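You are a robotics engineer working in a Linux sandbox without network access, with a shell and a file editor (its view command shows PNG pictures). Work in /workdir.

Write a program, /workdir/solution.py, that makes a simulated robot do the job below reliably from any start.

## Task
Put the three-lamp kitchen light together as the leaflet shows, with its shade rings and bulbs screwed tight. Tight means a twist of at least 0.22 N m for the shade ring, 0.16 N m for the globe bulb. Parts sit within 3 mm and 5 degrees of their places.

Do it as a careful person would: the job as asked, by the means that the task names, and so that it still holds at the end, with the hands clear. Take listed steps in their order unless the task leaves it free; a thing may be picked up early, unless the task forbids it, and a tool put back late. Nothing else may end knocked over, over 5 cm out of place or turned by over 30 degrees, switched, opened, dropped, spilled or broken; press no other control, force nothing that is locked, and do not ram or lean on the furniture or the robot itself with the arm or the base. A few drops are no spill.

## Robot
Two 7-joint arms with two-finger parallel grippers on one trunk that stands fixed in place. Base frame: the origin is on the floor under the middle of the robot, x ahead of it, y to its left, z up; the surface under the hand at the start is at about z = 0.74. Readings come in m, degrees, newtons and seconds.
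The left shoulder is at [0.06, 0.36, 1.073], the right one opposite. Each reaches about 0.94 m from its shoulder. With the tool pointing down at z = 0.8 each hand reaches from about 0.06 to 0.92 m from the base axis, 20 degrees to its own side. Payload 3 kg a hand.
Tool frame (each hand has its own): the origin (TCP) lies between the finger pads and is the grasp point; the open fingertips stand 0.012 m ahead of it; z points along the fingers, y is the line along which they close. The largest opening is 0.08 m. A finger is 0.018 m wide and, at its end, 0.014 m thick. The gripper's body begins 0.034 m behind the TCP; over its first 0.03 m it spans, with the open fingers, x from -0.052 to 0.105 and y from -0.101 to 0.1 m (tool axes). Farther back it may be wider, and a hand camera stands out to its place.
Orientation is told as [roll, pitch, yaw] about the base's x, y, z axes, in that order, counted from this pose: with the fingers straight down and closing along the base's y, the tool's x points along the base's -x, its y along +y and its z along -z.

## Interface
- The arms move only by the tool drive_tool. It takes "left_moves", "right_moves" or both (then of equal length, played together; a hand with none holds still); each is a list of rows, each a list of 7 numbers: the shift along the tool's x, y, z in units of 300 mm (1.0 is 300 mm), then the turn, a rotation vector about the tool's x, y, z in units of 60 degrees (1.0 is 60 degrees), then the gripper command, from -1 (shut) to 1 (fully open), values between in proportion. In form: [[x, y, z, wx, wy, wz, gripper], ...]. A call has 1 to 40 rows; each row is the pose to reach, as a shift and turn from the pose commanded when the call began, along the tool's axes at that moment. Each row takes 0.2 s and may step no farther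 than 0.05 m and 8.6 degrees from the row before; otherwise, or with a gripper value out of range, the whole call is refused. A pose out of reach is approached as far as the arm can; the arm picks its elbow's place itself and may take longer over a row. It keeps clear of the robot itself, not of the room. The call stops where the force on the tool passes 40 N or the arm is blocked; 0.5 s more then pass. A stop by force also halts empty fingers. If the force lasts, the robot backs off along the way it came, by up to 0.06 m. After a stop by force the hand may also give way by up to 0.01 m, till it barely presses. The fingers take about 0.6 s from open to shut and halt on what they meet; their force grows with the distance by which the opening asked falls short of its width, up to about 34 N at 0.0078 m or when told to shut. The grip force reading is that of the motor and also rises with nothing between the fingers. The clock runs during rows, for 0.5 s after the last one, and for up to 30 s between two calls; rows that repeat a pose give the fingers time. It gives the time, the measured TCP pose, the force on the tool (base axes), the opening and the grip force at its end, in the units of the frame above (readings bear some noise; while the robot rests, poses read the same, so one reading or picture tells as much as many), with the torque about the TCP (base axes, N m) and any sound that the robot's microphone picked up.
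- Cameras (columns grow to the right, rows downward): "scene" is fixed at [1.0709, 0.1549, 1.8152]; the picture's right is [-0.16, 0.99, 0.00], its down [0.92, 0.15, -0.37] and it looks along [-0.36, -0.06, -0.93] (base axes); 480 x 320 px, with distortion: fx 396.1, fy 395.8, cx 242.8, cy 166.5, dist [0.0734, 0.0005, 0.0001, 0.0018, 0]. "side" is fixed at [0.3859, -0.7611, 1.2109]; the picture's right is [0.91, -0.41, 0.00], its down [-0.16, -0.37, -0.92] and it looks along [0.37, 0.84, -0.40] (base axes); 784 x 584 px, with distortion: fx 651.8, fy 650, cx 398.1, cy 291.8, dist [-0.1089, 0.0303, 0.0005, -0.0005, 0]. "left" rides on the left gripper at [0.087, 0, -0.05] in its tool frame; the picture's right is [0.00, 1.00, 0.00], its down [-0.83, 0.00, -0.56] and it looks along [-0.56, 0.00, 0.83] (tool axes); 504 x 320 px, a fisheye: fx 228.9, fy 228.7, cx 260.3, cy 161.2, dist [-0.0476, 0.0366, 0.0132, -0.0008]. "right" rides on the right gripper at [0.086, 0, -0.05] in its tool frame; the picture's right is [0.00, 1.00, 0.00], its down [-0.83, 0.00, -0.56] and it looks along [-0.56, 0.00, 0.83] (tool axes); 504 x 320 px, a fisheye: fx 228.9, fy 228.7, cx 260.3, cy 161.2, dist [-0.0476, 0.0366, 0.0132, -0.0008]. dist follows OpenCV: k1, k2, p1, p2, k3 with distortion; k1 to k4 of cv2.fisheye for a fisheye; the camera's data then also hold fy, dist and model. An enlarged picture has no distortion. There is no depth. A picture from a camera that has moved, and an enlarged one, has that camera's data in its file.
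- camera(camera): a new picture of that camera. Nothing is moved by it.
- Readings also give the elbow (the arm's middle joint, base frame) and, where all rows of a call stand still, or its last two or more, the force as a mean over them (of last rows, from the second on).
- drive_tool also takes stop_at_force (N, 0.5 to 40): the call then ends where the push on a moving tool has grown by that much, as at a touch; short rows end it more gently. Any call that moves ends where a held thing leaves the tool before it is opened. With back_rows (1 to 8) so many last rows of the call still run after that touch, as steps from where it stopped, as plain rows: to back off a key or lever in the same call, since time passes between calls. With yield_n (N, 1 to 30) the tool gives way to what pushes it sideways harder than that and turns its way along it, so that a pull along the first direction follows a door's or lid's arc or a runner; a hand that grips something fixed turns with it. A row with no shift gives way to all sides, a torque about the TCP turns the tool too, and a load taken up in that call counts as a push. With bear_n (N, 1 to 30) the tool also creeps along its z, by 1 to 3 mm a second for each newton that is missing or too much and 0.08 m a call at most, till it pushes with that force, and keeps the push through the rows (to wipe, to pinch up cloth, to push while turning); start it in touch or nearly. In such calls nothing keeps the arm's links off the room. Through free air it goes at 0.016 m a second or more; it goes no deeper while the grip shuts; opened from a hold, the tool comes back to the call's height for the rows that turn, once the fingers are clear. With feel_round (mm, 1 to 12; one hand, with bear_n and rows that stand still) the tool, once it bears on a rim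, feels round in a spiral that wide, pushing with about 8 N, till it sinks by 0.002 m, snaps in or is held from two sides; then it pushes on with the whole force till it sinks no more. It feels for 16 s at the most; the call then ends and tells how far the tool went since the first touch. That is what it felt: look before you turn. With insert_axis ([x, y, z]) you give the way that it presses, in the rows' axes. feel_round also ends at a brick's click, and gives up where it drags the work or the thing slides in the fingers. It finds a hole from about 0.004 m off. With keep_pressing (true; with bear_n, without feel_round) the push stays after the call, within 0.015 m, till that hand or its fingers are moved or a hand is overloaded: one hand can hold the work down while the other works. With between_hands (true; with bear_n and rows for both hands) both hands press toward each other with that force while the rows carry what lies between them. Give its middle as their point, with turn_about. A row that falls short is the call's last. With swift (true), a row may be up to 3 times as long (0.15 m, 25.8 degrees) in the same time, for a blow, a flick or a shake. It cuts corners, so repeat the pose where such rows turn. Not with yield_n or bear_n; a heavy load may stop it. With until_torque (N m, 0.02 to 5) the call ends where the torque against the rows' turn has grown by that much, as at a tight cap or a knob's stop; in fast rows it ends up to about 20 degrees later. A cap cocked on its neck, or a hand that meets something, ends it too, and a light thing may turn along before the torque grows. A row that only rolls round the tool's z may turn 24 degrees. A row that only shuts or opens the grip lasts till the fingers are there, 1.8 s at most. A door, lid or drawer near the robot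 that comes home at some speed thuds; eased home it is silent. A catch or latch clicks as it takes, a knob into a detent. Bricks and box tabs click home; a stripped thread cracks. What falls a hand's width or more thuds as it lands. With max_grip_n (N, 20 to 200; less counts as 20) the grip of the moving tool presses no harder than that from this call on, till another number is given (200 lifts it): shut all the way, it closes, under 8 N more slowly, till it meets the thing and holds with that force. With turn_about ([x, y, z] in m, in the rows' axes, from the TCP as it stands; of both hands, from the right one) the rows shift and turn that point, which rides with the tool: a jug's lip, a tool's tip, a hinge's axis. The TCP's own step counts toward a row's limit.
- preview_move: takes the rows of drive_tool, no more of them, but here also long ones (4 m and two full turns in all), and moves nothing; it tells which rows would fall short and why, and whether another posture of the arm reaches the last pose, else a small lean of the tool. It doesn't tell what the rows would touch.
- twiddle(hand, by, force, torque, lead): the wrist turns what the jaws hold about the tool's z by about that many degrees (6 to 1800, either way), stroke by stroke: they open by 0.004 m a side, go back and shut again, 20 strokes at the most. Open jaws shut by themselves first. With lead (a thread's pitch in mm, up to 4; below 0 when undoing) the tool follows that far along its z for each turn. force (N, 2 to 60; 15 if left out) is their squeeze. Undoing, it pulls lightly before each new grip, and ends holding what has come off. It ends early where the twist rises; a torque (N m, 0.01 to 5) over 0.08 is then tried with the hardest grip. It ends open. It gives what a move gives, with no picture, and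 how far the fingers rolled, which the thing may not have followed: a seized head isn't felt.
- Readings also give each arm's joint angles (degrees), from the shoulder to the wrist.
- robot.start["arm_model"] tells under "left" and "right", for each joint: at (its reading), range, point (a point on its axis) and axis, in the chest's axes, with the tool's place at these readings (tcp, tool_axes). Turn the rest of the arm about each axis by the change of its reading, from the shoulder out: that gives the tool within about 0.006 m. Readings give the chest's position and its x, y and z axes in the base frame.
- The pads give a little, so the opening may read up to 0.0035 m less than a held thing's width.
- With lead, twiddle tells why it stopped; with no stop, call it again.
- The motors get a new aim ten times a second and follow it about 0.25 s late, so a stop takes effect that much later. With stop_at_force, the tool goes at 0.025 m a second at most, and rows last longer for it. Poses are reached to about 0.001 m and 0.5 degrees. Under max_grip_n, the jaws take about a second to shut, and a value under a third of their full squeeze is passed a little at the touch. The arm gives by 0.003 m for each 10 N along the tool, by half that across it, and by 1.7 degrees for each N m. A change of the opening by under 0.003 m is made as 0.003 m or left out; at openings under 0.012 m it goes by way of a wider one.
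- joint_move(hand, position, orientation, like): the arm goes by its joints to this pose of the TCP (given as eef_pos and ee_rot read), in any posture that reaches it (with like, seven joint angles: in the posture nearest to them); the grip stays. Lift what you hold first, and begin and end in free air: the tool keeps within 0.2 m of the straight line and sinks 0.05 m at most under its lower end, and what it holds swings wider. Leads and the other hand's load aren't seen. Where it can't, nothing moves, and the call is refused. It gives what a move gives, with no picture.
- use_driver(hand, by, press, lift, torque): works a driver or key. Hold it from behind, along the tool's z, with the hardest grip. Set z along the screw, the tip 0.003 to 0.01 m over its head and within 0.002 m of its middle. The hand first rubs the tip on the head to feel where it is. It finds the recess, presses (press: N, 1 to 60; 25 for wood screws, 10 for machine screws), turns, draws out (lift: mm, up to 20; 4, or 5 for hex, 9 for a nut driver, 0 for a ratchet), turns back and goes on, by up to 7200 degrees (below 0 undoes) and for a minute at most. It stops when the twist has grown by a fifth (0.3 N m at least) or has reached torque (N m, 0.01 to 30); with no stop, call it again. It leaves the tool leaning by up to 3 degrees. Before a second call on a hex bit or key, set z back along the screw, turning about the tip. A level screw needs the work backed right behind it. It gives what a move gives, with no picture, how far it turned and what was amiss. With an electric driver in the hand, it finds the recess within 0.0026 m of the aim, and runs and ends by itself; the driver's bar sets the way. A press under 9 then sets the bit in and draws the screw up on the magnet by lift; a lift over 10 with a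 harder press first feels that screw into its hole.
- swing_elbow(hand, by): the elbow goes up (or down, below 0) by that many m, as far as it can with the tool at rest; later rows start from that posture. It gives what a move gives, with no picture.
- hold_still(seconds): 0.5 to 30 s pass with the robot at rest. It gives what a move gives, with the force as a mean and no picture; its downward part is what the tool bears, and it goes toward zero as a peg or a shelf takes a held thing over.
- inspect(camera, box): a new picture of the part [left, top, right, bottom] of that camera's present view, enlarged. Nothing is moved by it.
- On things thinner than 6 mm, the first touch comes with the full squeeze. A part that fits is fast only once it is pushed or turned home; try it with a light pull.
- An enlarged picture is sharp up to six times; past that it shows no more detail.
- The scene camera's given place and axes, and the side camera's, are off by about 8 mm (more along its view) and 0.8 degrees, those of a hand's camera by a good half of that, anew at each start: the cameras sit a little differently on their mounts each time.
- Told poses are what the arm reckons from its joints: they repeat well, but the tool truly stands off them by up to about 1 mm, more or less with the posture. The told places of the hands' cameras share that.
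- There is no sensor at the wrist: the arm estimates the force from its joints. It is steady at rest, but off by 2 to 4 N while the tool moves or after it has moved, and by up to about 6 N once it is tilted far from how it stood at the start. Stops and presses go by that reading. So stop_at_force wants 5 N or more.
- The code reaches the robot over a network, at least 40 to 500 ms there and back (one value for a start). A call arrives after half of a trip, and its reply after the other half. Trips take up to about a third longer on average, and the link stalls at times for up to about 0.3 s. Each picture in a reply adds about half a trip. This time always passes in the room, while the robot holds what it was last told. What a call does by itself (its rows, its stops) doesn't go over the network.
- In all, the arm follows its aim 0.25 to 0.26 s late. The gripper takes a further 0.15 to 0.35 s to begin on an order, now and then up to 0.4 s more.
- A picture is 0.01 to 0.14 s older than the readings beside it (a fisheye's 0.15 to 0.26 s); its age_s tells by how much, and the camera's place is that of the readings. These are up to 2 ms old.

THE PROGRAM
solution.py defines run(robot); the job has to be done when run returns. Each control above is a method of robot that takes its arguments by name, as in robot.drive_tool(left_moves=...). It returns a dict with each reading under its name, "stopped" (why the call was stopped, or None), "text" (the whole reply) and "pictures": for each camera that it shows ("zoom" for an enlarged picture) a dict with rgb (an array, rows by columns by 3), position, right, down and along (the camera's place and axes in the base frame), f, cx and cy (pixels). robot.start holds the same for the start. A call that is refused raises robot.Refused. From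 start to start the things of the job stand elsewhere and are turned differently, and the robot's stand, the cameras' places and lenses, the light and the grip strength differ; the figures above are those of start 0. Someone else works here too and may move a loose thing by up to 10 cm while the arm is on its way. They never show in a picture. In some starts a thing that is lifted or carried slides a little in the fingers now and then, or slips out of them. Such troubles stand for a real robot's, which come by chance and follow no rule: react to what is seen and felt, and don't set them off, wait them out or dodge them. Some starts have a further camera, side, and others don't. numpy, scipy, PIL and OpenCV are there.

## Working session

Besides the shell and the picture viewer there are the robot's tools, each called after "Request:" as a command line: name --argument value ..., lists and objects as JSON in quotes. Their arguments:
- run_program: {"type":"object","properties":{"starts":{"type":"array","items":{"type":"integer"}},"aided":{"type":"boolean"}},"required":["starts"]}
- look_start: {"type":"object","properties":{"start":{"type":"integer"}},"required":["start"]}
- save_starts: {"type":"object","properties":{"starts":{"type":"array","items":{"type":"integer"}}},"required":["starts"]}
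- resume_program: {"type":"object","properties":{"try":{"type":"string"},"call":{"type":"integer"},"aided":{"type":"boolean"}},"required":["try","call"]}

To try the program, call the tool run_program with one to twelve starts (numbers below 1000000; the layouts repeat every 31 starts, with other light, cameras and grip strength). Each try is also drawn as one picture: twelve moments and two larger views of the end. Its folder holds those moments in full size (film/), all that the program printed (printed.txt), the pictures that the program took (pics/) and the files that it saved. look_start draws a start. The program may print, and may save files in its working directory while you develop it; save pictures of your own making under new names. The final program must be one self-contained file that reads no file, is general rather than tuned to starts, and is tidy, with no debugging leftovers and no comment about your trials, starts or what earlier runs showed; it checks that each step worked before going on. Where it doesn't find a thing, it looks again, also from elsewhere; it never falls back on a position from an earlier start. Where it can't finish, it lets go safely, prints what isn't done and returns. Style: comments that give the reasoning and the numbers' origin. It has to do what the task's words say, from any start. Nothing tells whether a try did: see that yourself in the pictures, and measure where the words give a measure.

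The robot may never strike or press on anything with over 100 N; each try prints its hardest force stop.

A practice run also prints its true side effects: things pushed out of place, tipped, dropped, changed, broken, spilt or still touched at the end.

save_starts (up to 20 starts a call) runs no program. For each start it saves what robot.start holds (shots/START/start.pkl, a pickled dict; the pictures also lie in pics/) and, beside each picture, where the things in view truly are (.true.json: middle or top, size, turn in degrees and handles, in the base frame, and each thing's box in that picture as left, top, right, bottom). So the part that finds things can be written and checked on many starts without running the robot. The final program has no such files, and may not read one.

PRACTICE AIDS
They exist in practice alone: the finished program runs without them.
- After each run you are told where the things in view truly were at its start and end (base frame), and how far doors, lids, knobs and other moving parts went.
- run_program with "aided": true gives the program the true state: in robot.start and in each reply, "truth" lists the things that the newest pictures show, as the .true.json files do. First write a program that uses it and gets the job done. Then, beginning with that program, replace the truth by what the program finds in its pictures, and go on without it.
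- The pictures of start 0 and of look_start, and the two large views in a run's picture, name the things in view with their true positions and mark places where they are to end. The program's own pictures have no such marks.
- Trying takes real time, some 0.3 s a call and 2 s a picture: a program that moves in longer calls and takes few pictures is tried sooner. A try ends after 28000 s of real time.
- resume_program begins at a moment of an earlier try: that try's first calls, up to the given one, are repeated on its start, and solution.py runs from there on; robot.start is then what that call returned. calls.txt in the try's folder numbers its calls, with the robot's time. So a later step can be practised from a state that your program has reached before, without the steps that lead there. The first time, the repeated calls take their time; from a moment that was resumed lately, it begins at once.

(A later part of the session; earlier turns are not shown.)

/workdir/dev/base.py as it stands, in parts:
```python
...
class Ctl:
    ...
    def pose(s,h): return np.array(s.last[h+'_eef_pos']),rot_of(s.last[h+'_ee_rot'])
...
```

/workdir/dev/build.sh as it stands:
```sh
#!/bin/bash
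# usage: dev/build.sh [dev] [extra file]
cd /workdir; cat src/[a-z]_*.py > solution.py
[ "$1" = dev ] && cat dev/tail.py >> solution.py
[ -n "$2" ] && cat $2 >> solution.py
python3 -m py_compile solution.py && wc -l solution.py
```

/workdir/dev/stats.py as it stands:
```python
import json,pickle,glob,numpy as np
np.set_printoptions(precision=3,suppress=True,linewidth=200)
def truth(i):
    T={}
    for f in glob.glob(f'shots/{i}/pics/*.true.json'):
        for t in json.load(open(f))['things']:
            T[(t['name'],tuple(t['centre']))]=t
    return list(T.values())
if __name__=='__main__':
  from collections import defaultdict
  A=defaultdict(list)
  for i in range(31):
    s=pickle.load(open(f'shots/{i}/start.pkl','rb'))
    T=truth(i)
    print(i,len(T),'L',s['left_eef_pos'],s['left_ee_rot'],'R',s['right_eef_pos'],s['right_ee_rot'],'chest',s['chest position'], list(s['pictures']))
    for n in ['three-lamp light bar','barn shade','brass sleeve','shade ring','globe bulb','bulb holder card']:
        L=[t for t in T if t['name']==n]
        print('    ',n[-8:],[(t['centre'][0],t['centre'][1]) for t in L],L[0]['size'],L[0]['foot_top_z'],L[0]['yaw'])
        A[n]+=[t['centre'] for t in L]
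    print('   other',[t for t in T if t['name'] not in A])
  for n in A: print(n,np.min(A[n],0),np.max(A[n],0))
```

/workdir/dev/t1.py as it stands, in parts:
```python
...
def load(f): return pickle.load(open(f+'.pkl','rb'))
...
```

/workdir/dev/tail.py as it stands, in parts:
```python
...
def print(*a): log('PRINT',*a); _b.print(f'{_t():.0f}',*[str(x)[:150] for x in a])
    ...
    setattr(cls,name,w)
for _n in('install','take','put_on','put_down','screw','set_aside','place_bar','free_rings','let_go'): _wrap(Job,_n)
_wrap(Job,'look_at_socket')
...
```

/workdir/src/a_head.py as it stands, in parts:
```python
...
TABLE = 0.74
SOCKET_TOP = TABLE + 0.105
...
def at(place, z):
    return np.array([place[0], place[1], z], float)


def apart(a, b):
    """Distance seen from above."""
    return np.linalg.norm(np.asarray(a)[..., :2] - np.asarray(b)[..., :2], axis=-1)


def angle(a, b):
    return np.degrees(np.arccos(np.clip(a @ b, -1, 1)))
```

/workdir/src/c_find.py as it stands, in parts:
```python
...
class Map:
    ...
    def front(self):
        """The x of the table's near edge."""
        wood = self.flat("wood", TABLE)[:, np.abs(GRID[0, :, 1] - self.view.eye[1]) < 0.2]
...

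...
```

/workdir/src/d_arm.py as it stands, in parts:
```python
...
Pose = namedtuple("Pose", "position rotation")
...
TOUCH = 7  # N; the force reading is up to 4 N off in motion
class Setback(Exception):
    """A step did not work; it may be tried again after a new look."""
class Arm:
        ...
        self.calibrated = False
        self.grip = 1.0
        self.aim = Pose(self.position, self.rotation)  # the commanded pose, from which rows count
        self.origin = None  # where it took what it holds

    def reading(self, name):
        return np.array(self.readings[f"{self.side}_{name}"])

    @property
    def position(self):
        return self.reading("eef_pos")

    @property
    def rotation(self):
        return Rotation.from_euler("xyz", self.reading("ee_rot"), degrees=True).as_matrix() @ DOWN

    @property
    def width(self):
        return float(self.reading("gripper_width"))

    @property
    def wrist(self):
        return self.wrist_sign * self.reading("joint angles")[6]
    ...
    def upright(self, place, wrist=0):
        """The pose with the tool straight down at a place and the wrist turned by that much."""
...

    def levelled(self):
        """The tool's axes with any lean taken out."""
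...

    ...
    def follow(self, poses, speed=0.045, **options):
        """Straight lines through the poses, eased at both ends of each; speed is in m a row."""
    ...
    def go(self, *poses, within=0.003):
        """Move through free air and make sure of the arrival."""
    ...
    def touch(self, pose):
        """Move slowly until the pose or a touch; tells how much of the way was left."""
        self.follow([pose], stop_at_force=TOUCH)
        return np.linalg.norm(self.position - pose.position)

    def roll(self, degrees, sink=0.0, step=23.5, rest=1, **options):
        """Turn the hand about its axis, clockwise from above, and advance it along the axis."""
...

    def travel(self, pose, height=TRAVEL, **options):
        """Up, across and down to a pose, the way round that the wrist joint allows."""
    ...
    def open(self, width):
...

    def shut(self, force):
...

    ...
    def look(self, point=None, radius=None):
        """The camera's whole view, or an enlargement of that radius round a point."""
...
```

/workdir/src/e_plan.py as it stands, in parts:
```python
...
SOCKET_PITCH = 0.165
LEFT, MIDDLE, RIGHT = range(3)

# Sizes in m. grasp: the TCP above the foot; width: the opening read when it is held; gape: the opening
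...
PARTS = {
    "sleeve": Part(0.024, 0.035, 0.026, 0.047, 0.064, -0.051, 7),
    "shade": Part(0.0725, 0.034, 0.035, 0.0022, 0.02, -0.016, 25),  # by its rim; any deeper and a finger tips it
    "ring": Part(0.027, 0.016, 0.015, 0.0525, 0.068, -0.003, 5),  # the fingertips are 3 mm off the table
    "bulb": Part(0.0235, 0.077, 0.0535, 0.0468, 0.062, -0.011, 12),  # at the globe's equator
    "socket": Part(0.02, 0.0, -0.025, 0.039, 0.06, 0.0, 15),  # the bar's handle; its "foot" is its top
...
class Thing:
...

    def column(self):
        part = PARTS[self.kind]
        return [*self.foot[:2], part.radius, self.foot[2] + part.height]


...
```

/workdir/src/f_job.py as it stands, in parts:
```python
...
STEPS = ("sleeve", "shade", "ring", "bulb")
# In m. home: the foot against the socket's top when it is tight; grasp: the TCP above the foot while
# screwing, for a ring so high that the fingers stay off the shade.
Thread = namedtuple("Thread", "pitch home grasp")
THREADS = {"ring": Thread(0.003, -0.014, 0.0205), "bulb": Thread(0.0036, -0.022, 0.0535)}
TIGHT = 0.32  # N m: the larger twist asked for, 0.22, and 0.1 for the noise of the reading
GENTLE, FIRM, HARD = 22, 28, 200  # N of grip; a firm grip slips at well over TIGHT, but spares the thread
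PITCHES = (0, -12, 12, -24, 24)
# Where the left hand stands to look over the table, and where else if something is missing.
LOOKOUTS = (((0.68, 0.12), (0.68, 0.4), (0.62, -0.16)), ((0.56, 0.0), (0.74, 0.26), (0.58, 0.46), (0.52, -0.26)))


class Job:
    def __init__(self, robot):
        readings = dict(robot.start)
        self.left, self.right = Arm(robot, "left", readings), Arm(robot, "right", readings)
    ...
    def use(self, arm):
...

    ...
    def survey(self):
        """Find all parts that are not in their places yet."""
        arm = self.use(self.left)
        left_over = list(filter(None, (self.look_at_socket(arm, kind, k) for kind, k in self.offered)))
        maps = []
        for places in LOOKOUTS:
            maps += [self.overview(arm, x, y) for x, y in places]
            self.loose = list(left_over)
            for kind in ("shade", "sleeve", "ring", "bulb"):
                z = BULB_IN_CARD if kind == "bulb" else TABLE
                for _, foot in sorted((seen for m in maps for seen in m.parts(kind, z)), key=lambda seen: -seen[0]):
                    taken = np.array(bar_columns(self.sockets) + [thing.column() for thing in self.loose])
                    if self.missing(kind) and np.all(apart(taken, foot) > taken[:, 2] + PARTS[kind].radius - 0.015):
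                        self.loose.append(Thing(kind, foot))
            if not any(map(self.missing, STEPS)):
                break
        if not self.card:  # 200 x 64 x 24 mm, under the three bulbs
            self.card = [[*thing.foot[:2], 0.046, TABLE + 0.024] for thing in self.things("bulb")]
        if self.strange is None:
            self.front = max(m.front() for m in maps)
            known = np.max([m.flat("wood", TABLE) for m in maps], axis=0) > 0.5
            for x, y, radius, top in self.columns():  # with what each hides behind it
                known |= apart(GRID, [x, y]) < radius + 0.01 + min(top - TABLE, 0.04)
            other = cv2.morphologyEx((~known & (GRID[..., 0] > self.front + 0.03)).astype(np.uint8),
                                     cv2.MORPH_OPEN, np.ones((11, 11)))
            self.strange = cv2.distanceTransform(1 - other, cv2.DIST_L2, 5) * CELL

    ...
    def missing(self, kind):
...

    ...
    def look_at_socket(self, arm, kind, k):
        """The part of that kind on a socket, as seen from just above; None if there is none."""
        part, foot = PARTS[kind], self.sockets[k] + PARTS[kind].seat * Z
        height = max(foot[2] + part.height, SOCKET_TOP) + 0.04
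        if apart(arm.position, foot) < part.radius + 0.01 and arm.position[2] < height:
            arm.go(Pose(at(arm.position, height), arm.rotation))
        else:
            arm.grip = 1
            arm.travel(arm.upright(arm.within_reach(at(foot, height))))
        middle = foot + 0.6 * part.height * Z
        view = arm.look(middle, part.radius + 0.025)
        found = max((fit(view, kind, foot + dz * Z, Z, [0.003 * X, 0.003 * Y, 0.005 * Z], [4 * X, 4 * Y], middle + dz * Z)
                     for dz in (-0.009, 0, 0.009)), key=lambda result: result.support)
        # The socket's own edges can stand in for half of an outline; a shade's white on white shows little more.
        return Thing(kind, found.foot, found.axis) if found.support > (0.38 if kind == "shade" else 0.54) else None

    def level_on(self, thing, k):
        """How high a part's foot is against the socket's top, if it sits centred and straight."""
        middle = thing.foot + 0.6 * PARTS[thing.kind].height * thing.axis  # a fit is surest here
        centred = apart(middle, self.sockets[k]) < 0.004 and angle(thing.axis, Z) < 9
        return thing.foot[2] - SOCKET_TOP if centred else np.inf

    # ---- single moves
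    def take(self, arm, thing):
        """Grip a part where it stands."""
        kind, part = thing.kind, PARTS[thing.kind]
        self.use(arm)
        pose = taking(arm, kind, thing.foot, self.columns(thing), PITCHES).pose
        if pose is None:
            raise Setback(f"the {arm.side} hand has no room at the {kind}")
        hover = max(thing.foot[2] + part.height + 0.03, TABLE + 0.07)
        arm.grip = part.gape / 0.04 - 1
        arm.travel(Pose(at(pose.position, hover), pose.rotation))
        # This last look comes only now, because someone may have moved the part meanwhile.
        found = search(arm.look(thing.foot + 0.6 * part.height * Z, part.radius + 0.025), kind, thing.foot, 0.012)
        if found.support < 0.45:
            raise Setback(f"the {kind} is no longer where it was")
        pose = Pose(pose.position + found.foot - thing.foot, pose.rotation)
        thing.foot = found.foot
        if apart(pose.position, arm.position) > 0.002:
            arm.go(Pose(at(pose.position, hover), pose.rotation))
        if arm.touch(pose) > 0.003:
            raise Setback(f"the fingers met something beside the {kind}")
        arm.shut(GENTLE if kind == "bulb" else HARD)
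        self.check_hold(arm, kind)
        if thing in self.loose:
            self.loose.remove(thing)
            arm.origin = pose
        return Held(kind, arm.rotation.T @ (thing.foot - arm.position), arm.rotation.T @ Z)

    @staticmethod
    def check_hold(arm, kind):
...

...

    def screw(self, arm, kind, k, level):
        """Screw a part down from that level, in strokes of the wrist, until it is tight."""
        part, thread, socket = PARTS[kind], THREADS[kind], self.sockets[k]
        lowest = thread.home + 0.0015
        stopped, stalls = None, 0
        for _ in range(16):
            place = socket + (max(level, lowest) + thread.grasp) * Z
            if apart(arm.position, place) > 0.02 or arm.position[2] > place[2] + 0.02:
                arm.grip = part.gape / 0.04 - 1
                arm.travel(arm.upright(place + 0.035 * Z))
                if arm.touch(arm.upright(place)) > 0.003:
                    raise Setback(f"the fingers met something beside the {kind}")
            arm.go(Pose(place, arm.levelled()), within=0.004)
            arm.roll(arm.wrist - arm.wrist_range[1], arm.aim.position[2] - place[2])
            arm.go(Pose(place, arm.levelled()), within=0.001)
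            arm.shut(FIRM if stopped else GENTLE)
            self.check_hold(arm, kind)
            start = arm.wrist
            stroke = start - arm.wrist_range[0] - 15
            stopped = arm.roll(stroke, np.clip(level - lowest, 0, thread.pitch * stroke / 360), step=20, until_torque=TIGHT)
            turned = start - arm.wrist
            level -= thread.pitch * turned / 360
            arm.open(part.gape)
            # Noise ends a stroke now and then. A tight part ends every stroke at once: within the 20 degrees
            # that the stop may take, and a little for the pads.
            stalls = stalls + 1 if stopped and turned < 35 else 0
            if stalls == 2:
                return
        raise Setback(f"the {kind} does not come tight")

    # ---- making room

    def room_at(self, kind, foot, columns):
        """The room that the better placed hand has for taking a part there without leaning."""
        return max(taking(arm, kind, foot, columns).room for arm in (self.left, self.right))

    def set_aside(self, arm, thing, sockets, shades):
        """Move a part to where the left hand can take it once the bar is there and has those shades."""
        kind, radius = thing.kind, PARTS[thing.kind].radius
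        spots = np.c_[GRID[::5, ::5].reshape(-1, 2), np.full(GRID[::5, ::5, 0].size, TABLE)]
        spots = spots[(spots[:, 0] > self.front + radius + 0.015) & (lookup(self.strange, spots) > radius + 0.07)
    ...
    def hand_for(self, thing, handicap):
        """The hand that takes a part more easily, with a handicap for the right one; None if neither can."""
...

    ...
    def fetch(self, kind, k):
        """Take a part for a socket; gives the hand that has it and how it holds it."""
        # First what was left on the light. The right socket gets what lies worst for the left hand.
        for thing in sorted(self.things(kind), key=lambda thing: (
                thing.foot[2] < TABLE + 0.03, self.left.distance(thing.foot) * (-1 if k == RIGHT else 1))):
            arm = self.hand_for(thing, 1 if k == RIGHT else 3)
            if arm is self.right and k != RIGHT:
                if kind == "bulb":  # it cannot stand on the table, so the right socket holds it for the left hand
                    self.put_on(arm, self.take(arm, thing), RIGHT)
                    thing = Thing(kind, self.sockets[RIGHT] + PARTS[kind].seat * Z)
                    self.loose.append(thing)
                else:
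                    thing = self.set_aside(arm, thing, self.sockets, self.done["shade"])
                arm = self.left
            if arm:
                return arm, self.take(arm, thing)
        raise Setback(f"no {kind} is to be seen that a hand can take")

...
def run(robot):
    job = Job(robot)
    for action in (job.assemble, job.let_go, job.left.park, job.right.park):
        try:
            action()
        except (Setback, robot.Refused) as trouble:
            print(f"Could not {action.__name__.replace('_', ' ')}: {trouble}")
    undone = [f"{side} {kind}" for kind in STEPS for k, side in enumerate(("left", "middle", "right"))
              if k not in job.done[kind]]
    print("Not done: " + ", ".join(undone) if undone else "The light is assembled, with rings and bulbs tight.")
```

View /workdir/tmp/m.png

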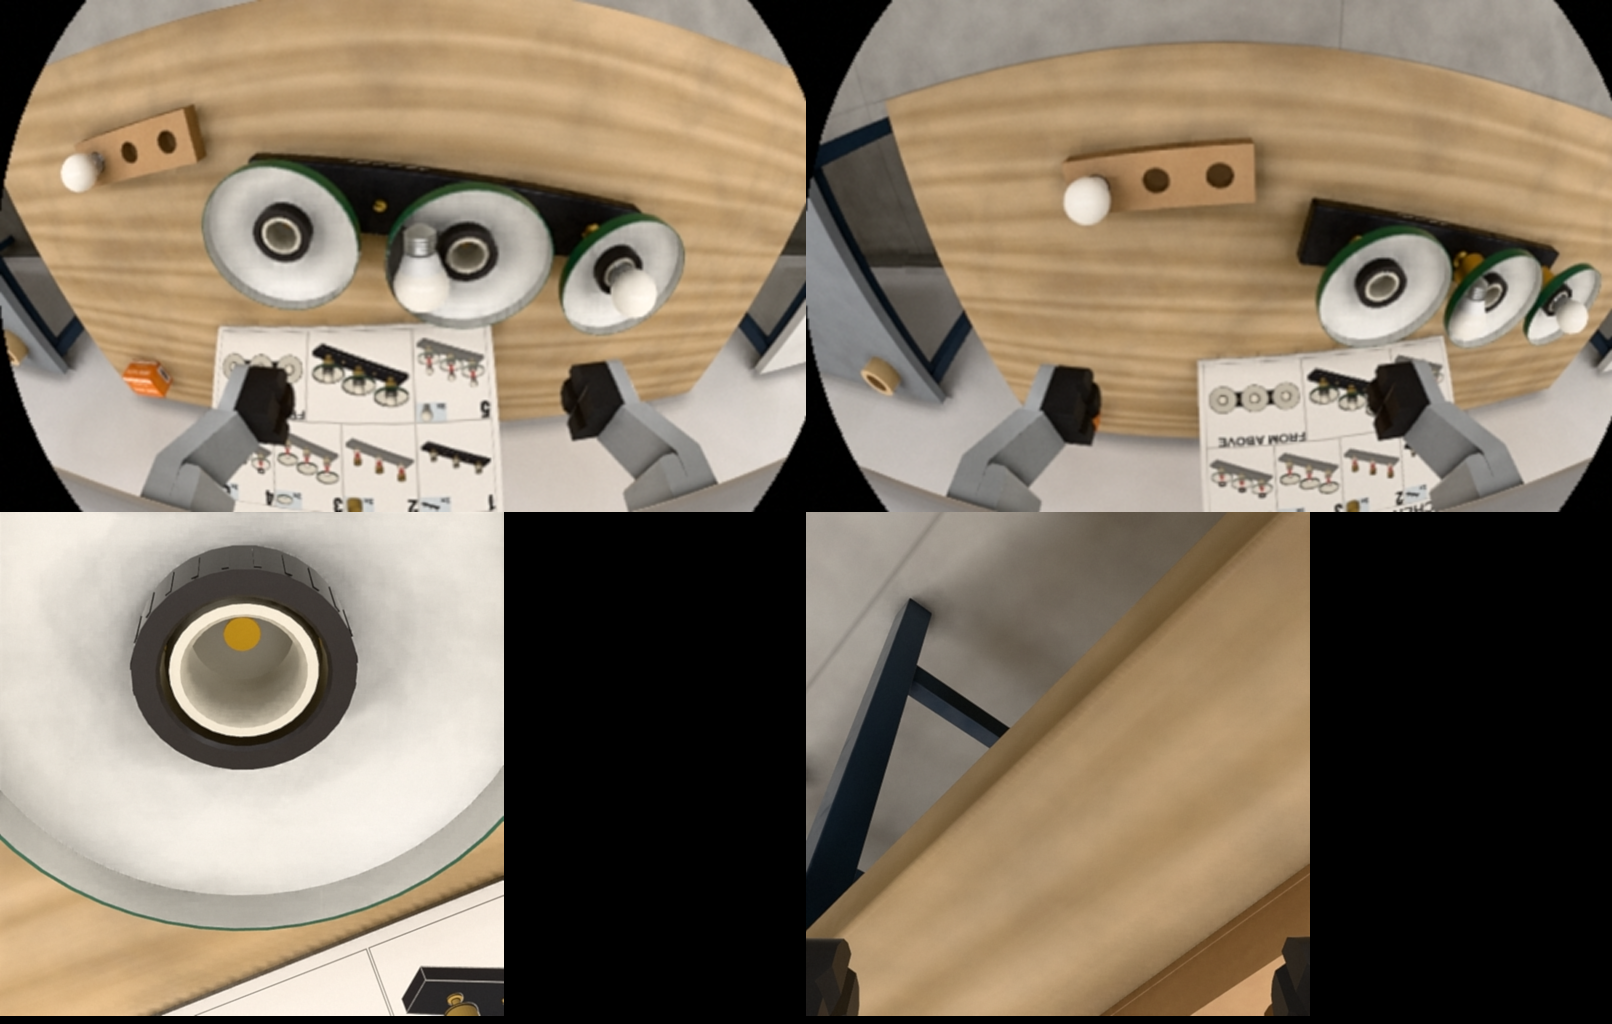

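```bash
cd /workdir && cat dev/t6.py; python3 - <<'E'
import json,glob,numpy as np
for s in range(31):
    T={}
    for f in glob.glob(f'shots/{s}/pics/*.true.json'):
        J=json.load(open(f)); J=J if isinstance(J,list) else J.get('things',J)
        for t in J:
            if t['name']=='globe bulb': T[tuple(t['centre'])]=t
    d=sorted(np.hypot(c[0]-.06,c[1]-.36) for c in T)
    # wrist sphere: lean needed
    out=[]
    for x in d:
        for a in range(0,70):
            if np.hypot(x-.21*np.sin(np.radians(a)),1.073-.7975-.21*np.cos(np.radians(a)))<.797: break
        out.append(a)
    print(s,np.round(d,3),out)
E
```

```text
import sys,pickle,time; sys.path.insert(0,'dev')
exec(open('solution.py').read().split('# ======== DEV')[0])
from stats import truth
N={'brass sleeve':'sleeve','shade ring':'ring','barn shade':'shade','globe bulb':'bulb'}
class Rb: pass
def sim(i,seed=0):
    rng=np.random.default_rng(seed+i)
    r=Rb(); r.start=pickle.load(open(f'shots/{i}/start.pkl','rb')); J=Job(r); out=[]
    T=truth(i); b=[t for t in T if t['name'].startswith('three')][0]; a=np.radians(b['yaw']); u=-np.array([np.cos(a),np.sin(a),0])
    J.sockets=sockets_of(np.array(b['centre']),u)
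    J.loose=[Thing(N[t['name']],at(np.array(t['centre'])+rng.normal(0,.002,3),t['foot_top_z'][0])) for t in T if t['name'] in N]
    J.card=[[*t.foot[:2],.046,.764] for t in J.things('bulb')]; J.front=.546
    J.strange=np.ones(GRID.shape[:2])
    for t in T:
        if t['name'] not in N and not t['name'].startswith(('three','bulb hol','leaf')): J.strange=np.minimum(J.strange,np.maximum(apart(GRID,t['centre'])-max(t['size'][:2])/2,0))
    def take(arm,th):
        c=taking(arm,th.kind,th.foot,J.columns(th),PITCHES)
        if c.pose is None: raise Setback('no room '+th.kind)
        lean=angle(-c.pose.rotation[:,2],Z)
        out.append(f"{arm.side[0].upper()}{th.kind[:2]}{c.room*1e3:.0f}"+(f'/{lean:.0f}' if lean>1 else ''))
        if th in J.loose: J.loose.remove(th)
        return Held(th.kind,c.pose.rotation.T@(th.foot-c.pose.position),c.pose.rotation.T@Z)
    def put_down(arm,held,spot):
        c=placing(arm,held,spot,J.columns())
        if c.pose is None: raise Setback('no room down')
        out.append(f'>aside{c.room*1e3:.0f}'); J.loose.append(Thing(held.kind,spot)); return J.loose[-1]
    def put_on(arm,held,k):
        c=placing(arm,held,J.sockets[k]+PARTS[held.kind].seat*Z,J.columns())
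        if c.pose is None: raise Setback('no room on '+held.kind)
        if c.room<.015: out.append(f'>on{c.room*1e3:.0f}')
    J.take,J.put_down,J.put_on=take,put_down,put_on
    try:
        if not max(J.left.distance(J.sockets).max(), J.right.distance(J.sockets[RIGHT])) < REACH + 0.003:
            goal=plan_bar(J.sockets,J.loose,J.card,J.strange,[J.left.shoulder,J.right.shoulder])
            J.clear_away([t for t in J.things("sleeve")+J.things("ring") if swept_gaps(t.foot[None],J.sockets,goal[None])[0,0]<PARTS[t.kind].radius+.008 or J.room_at(t.kind,t.foot,bar_columns(goal))<.005],goal,())
            take(J.left,Thing('socket',J.sockets[MIDDLE])); J.sockets=goal+[*rng.normal(0,.0015,2),0]
        for kind in STEPS:
            if kind=='shade': J.free_rings()
            out.append('|')
            for k in (LEFT,MIDDLE,RIGHT) if kind=='bulb' else (RIGHT,MIDDLE,LEFT):
                arm,held=J.fetch(kind,k); put_on(arm,held,k); J.done[kind].add(k)
    except Setback as e: out.append('FAIL '+str(e))
    return ' '.join(out)
def f(i):
    t=time.time(); s=sim(i,int(sys.argv[1]) if len(sys.argv)>1 else 0); return f'{i} {time.time()-t:.0f}s {s}'
if __name__=='__main__':
    from multiprocessing import Pool
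    for l in Pool(6).imap(f,range(31)): print(l)
0 [0.853 0.892 0.934] [17, 29, 45]
1 [0.834 0.853 0.877] [12, 17, 24]
2 [0.842 0.896 0.951] [14, 30, 54]
3 [0.778 0.822 0.868] [0, 8, 22]
4 [0.748 0.792 0.841] [0, 0, 13]
5 [0.759 0.809 0.862] [0, 5, 20]
6 [0.827 0.854 0.884] [10, 17, 27]
7 [0.81  0.849 0.893] [5, 16, 29]
8 [0.786 0.845 0.905] [0, 15, 34]
9 [0.827 0.856 0.888] [10, 18, 28]
10 [0.804 0.839 0.876] [3, 13, 24]
11 [0.807 0.833 0.864] [4, 11, 20]
12 [0.792 0.833 0.877] [0, 11, 24]
13 [0.804 0.835 0.871] [3, 12, 22]
14 [0.771 0.83  0.89 ] [0, 10, 28]
15 [0.819 0.872 0.926] [7, 23, 42]
16 [0.807 0.853 0.902] [4, 17, 32]
17 [0.818 0.871 0.926] [7, 22, 41]
18 [0.813 0.857 0.904] [6, 18, 33]
19 [0.786 0.845 0.903] [0, 15, 33]
20 [0.783 0.814 0.848] [0, 6, 15]
21 [0.8   0.846 0.894] [2, 15, 30]
22 [0.76  0.806 0.853] [0, 4, 17]
23 [0.85  0.886 0.925] [16, 27, 41]
24 [0.788 0.849 0.911] [0, 16, 36]
25 [0.789 0.84  0.892] [0, 13, 29]
26 [0.799 0.834 0.872] [2, 11, 23]
27 [0.776 0.832 0.891] [0, 11, 29]
28 [0.817 0.846 0.88 ] [7, 15, 25]
29 [0.774 0.836 0.898] [0, 12, 31]
30 [0.874 0.916 0.962] [23, 38, 62]
```

```bash
cd /workdir && python3 - <<'E'
import re
def sub(f,a,b):
    s=open(f).read(); assert s.count(a)==1,(f,a,s.count(a)); open(f,'w').write(s.replace(a,b))
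D,P,J='src/d_arm.py','src/e_plan.py','src/f_job.py'
sub(D,'''    @property
    def wrist(self):''','''    @property
    def twist(self):
        """The torque against a clockwise turn, with an offset that drifts by 0.2 N m while the arm moves."""
        return self.reading("ft_torque")[2]

    @property
    def wrist(self):''')
sub(D,'''        self.follow([pose], stop_at_force=TOUCH)
        return np.linalg.norm(self.position - pose.position)
''','''        for _ in range(2):  # noise can pass for a touch, but hardly twice
            self.follow([pose], stop_at_force=TOUCH)
            rest = np.linalg.norm(self.position - pose.position)
            if rest < 0.002:
                break
        return rest
''')
sub(P,'0.062, -0.011, 12),','0.062, -0.011, 31),')
sub(J,'''# In m. home: the foot against the socket's top when it is tight; grasp: the TCP above the foot while
# screwing, for a ring so high that the fingers stay off the shade.
Thread = namedtuple("Thread", "pitch home grasp")
THREADS = {"ring": Thread(0.003, -0.014, 0.0205), "bulb": Thread(0.0036, -0.022, 0.0535)}
TIGHT = 0.32  # N m: the larger twist asked for, 0.22, and 0.1 for the noise of the reading
GENTLE, FIRM, HARD = 22, 28, 200  # N of grip; a firm grip slips at well over TIGHT, but spares the thread
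''','''GENTLE, FIRM, HARD = 22, 28, 200  # N of grip
# In m. home: the foot against the socket's top when it is tight; grasp: the TCP above the foot while
# screwing, for a ring so high that the fingers stay off the shade; grip: for the last turn, less on glass.
Thread = namedtuple("Thread", "pitch home grasp grip")
THREADS = {"ring": Thread(0.003, -0.014, 0.0205, HARD), "bulb": Thread(0.0036, -0.022, 0.0535, FIRM)}
# N m. The 0.22 and 0.16 asked for, with a margin for the reading's noise and for the thread's own friction;
# from about 0.8 on, the bar would turn on the table.
TIGHT = 0.38
''')
s=open(J).read()
a=s.index('    def screw(self'); b=s.index('    # ---- making room')
s=s[:a]+'''    def screw(self, arm, kind, k, level):
        """Screw a part down from that level, in strokes of the wrist, until it is tight."""
        part, thread, socket = PARTS[kind], THREADS[kind], self.sockets[k]
        lowest, seated = thread.home + 0.0015, False
        for _ in range(16):
            place = socket + (max(level, lowest) + thread.grasp) * Z
            if apart(arm.position, place) > 0.02 or arm.position[2] > place[2] + 0.02:
                arm.grip = part.gape / 0.04 - 1
                arm.travel(arm.upright(place + 0.035 * Z))
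                if arm.touch(arm.upright(place)) > 0.003:
                    raise Setback(f"the fingers met something beside the {kind}")
            arm.go(Pose(place, arm.levelled()), within=0.004)
            arm.roll(arm.wrist - arm.wrist_range[1], arm.aim.position[2] - place[2])
            arm.go(Pose(place, arm.levelled()), within=0.001)
            start, stopped = arm.wrist, None
            if seated:
                twist = self.tighten(arm, kind)
                if twist > TIGHT:
                    print(f"The {SIDES[k]} {kind} took a twist of {twist:.2f} N m.")
                    return
            else:
                arm.shut(GENTLE)
                self.check_hold(arm, kind)
                stroke = start - arm.wrist_range[0] - 15
                stopped = arm.roll(stroke, np.clip(level - lowest, 0, thread.pitch * stroke / 360),
                                   step=20, until_torque=0.32)
                arm.open(part.gape)
            turned = start - arm.wrist
            level -= thread.pitch * turned / 360
            # Noise also ends a stroke now and then, but seldom near the thread's end or at its very start.
            seated = stopped and (level < lowest or turned < 35)
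        raise Setback(f"the {kind} does not come tight")

    def tighten(self, arm, kind):
        """Give a seated part its last degrees; tells the twist that it bore in the end.

        A stop by torque is of no use here: the hand overruns it and swings back, which loosens the part
        again. So it only steps forward, through more than one of a ring's twelve flats if need be.
        """
        idle = arm.twist
        arm.shut(THREADS[kind].grip)
        self.check_hold(arm, kind)
        for _ in range(16):
            arm.roll(2.5)
            if arm.twist - idle > TIGHT + 0.12:
                break
        loaded = arm.twist
        arm.open(PARTS[kind].gape)
        return loaded - arm.twist  # the arm has not moved in between, so the offset drops out

'''+s[b:]
open(J,'w').write(s)
sub(P,'LEFT, MIDDLE, RIGHT = range(3)\n','SIDES = ("left", "middle", "right")\nLEFT, MIDDLE, RIGHT = range(3)\n')
sub(J,'''    undone = [f"{side} {kind}" for kind in STEPS for k, side in enumerate(("left", "middle", "right"))
              if k not in job.done[kind]]''','''    undone = [f"{side} {kind}" for kind in STEPS for k, side in enumerate(SIDES) if k not in job.done[kind]]''')
# approach along the tool
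sub(J,'''        hover = max(thing.foot[2] + part.height + 0.03, TABLE + 0.07)
        arm.grip = part.gape / 0.04 - 1
        arm.travel(Pose(at(pose.position, hover), pose.rotation))
''','''        rise = max(thing.foot[2] + part.height + 0.03, TABLE + 0.07) - pose.position[2]
        back = rise * pose.rotation[:, 2] / pose.rotation[2, 2]  # leaning fingers have to come in lengthwise
        arm.grip = part.gape / 0.04 - 1
        arm.travel(Pose(pose.position + back, pose.rotation))
''')
sub(J,'''        if apart(pose.position, arm.position) > 0.002:
            arm.go(Pose(at(pose.position, hover), pose.rotation))
''','''        if apart(pose.position + back, arm.position) > 0.002:
            arm.go(Pose(pose.position + back, pose.rotation))
''')
sub(J,'''[0.003 * X, 0.003 * Y, 0.005 * Z], [4 * X, 4 * Y], middle + dz * Z)''','''[0.005 * X, 0.005 * Y, 0.005 * Z], [4 * X, 4 * Y], middle + dz * Z)''')
sub(J,'''        middle = thing.foot + 0.6 * PARTS[thing.kind].height * thing.axis  # a fit is surest here
        centred = apart(middle, self.sockets[k]) < 0.004 and angle(thing.axis, Z) < 9
        return thing.foot[2] - SOCKET_TOP if centred else np.inf
''','''        level = thing.foot[2] - SOCKET_TOP
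        # That far down the socket itself centres it, even if the bar has shifted under a twist.
        centred = apart(thing.middle, self.sockets[k]) < (0.012 if level < -0.008 else 0.004)
        return level if centred and angle(thing.axis, Z) < 9 else np.inf
''')
sub(P,'''    def column(self):''','''    @property
    def middle(self):
        """A fit is surest of this point."""
        return self.foot + 0.6 * PARTS[self.kind].height * self.axis

    def column(self):''')
sub(J,'arm.look(thing.foot + 0.6 * part.height * Z, part.radius + 0.025), kind, thing.foot, 0.012)','arm.look(thing.middle, part.radius + 0.025), kind, thing.foot, 0.012)')
sub(J,'''            self.loose.remove(thing)
            arm, level = self.use(self.left), levels[thing]
''','''            self.loose.remove(thing)
            self.sockets[k] = at(thing.middle, SOCKET_TOP)
            arm, level = self.use(self.left), levels[thing]
''')
sub(J,'arm = self.hand_for(thing, 1 if k == RIGHT else 3)','arm = self.hand_for(thing, 1 if k == RIGHT else 15 if kind == "bulb" else 3)')
sub(J,'''            self.loose = list(left_over)
''','''            self.front = self.front or max(m.front() for m in maps)
            self.loose = list(left_over)
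''')
sub(J,'''                    if self.missing(kind) and np.all(apart(taken, foot) > taken[:, 2] + PARTS[kind].radius - 0.015):
''','''                    free = np.all(apart(taken, foot) > taken[:, 2] + PARTS[kind].radius - 0.015)
                    if self.missing(kind) and free and foot[0] > self.front:
''')
sub(J,'''            self.front = max(m.front() for m in maps)
            known''','''            known''')
E
dev/build.sh && time python3 dev/t6.py | sed -e 's/|.*|//' | cut -c1-200; grep -h "front" runs/015*/log.txt | sort | awk '{print $3}' | sort | uniq -c
```

```text
1128 solution.py
0 3s Lso20  Lbu20/20 Lbu20/31 Rbu20
1 3s Lso20/4  Lbu20/13 Lbu20/19 Rbu20
2 5s Lso20  Lbu20/16 Rbu20 Lbu20 Rbu20
3 4s Lso20  Lbu20 Lbu20/10 Rbu20
4 4s Lso20/5  Lbu20 Lbu20 Rbu20
5 5s Lso20  Lbu20 Lbu20/6 Rbu20
6 3s Lsl13 >aside20 Lso20  Lbu20/11 Lbu20/19 Rbu20
7 8s Lri20 >aside20 Lso20  Lbu14/6 Lbu20/18 Rbu20
8 8s Lsl20 >aside20 Lri20 >aside20 Lso20/4  Rbu10 Lbu20 Lbu19/17 Rbu20
9 5s Lso20  Lbu20/12 Lbu20/19 Rbu20
10 3s Lso20  Lbu20/4 Lbu20/15 Rbu20
11 3s Lso20/2  Lbu20/4 Lbu20/13 Rbu20
12 6s Lri20 >aside20 Lso20  Lbu15 Lbu20/12 Rbu20
13 4s Lso20  Lbu20/4 Lbu20/15 Rbu20
14 5s Lso20  Lbu20 Lbu20/11 Rbu20
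15 3s Lso20/5  Lbu20/8 Lbu20/25 Rbu20
16 3s Lri5 >aside20 Lso20  Lbu12/5 Lbu20/18 Rbu20
17 4s Lso20  Lbu20/9 Lbu20/26 Rbu20
18 4s Lso20  Lbu20/7 Lbu20/21 Rbu20
19 4s Lso20  Lbu20 Lbu20/17 Rbu20
20 6s Lso20  Lbu20 Lbu20/7 Rbu20
21 4s Lri20 >aside20 Lso20/3  Lbu10/3 Lbu20/18 Rbu20
22 6s Lri20 >aside20 Lso20/3  Lbu20 Lbu20/5 Rbu20
23 4s Lso20  Lbu19/18 Lbu20/29 Rbu20
24 4s Lso20  Lbu20 Lbu20/18 Rbu20
25 4s Lri16 >aside20 Lso20  Lbu20 Lbu20/15 Rbu20
26 3s Lso20  Lbu18/3 Lbu20/11 Rbu20
27 3s Lso20/3  Lbu20 Lbu20/14 Rbu20
28 3s Lri20 >aside20 Lso20  Lbu20/7 Lbu20/16 Rbu20
29 2s Lso20  Lbu20 Lbu20/14 Rbu20
30 1s Lso20  Lbu20/25 Rbu20 Lbu20 Rbu20
      3 0.542
      3 0.544
      4 0.548
      3 0.55
      7 0.552
      2 0.556
real	0m22.571s
user	0m43.273s
sys	0m0.857s
```

```bash
cd /workdir && sed -i "s/for _n in('install','take','put_on','put_down','screw',/for _n in('install','take','put_on','put_down','screw','tighten',/" dev/tail.py && sed -i 's/_b.print(f.{_t():.0f}.,\*\[str(x)\[:150\] for x in a\])/("took a twist" in a[0]) or _b.print(f"{_t():.0f}",*[str(x)[:150] for x in a])/' dev/tail.py && grep -n "def print" dev/tail.py && dev/build.sh dev
```

```text
10:def print(*a): log('PRINT',*a); ("took a twist" in a[0]) or _b.print(f"{_t():.0f}",*[str(x)[:150] for x in a])
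1196 solution.py
```

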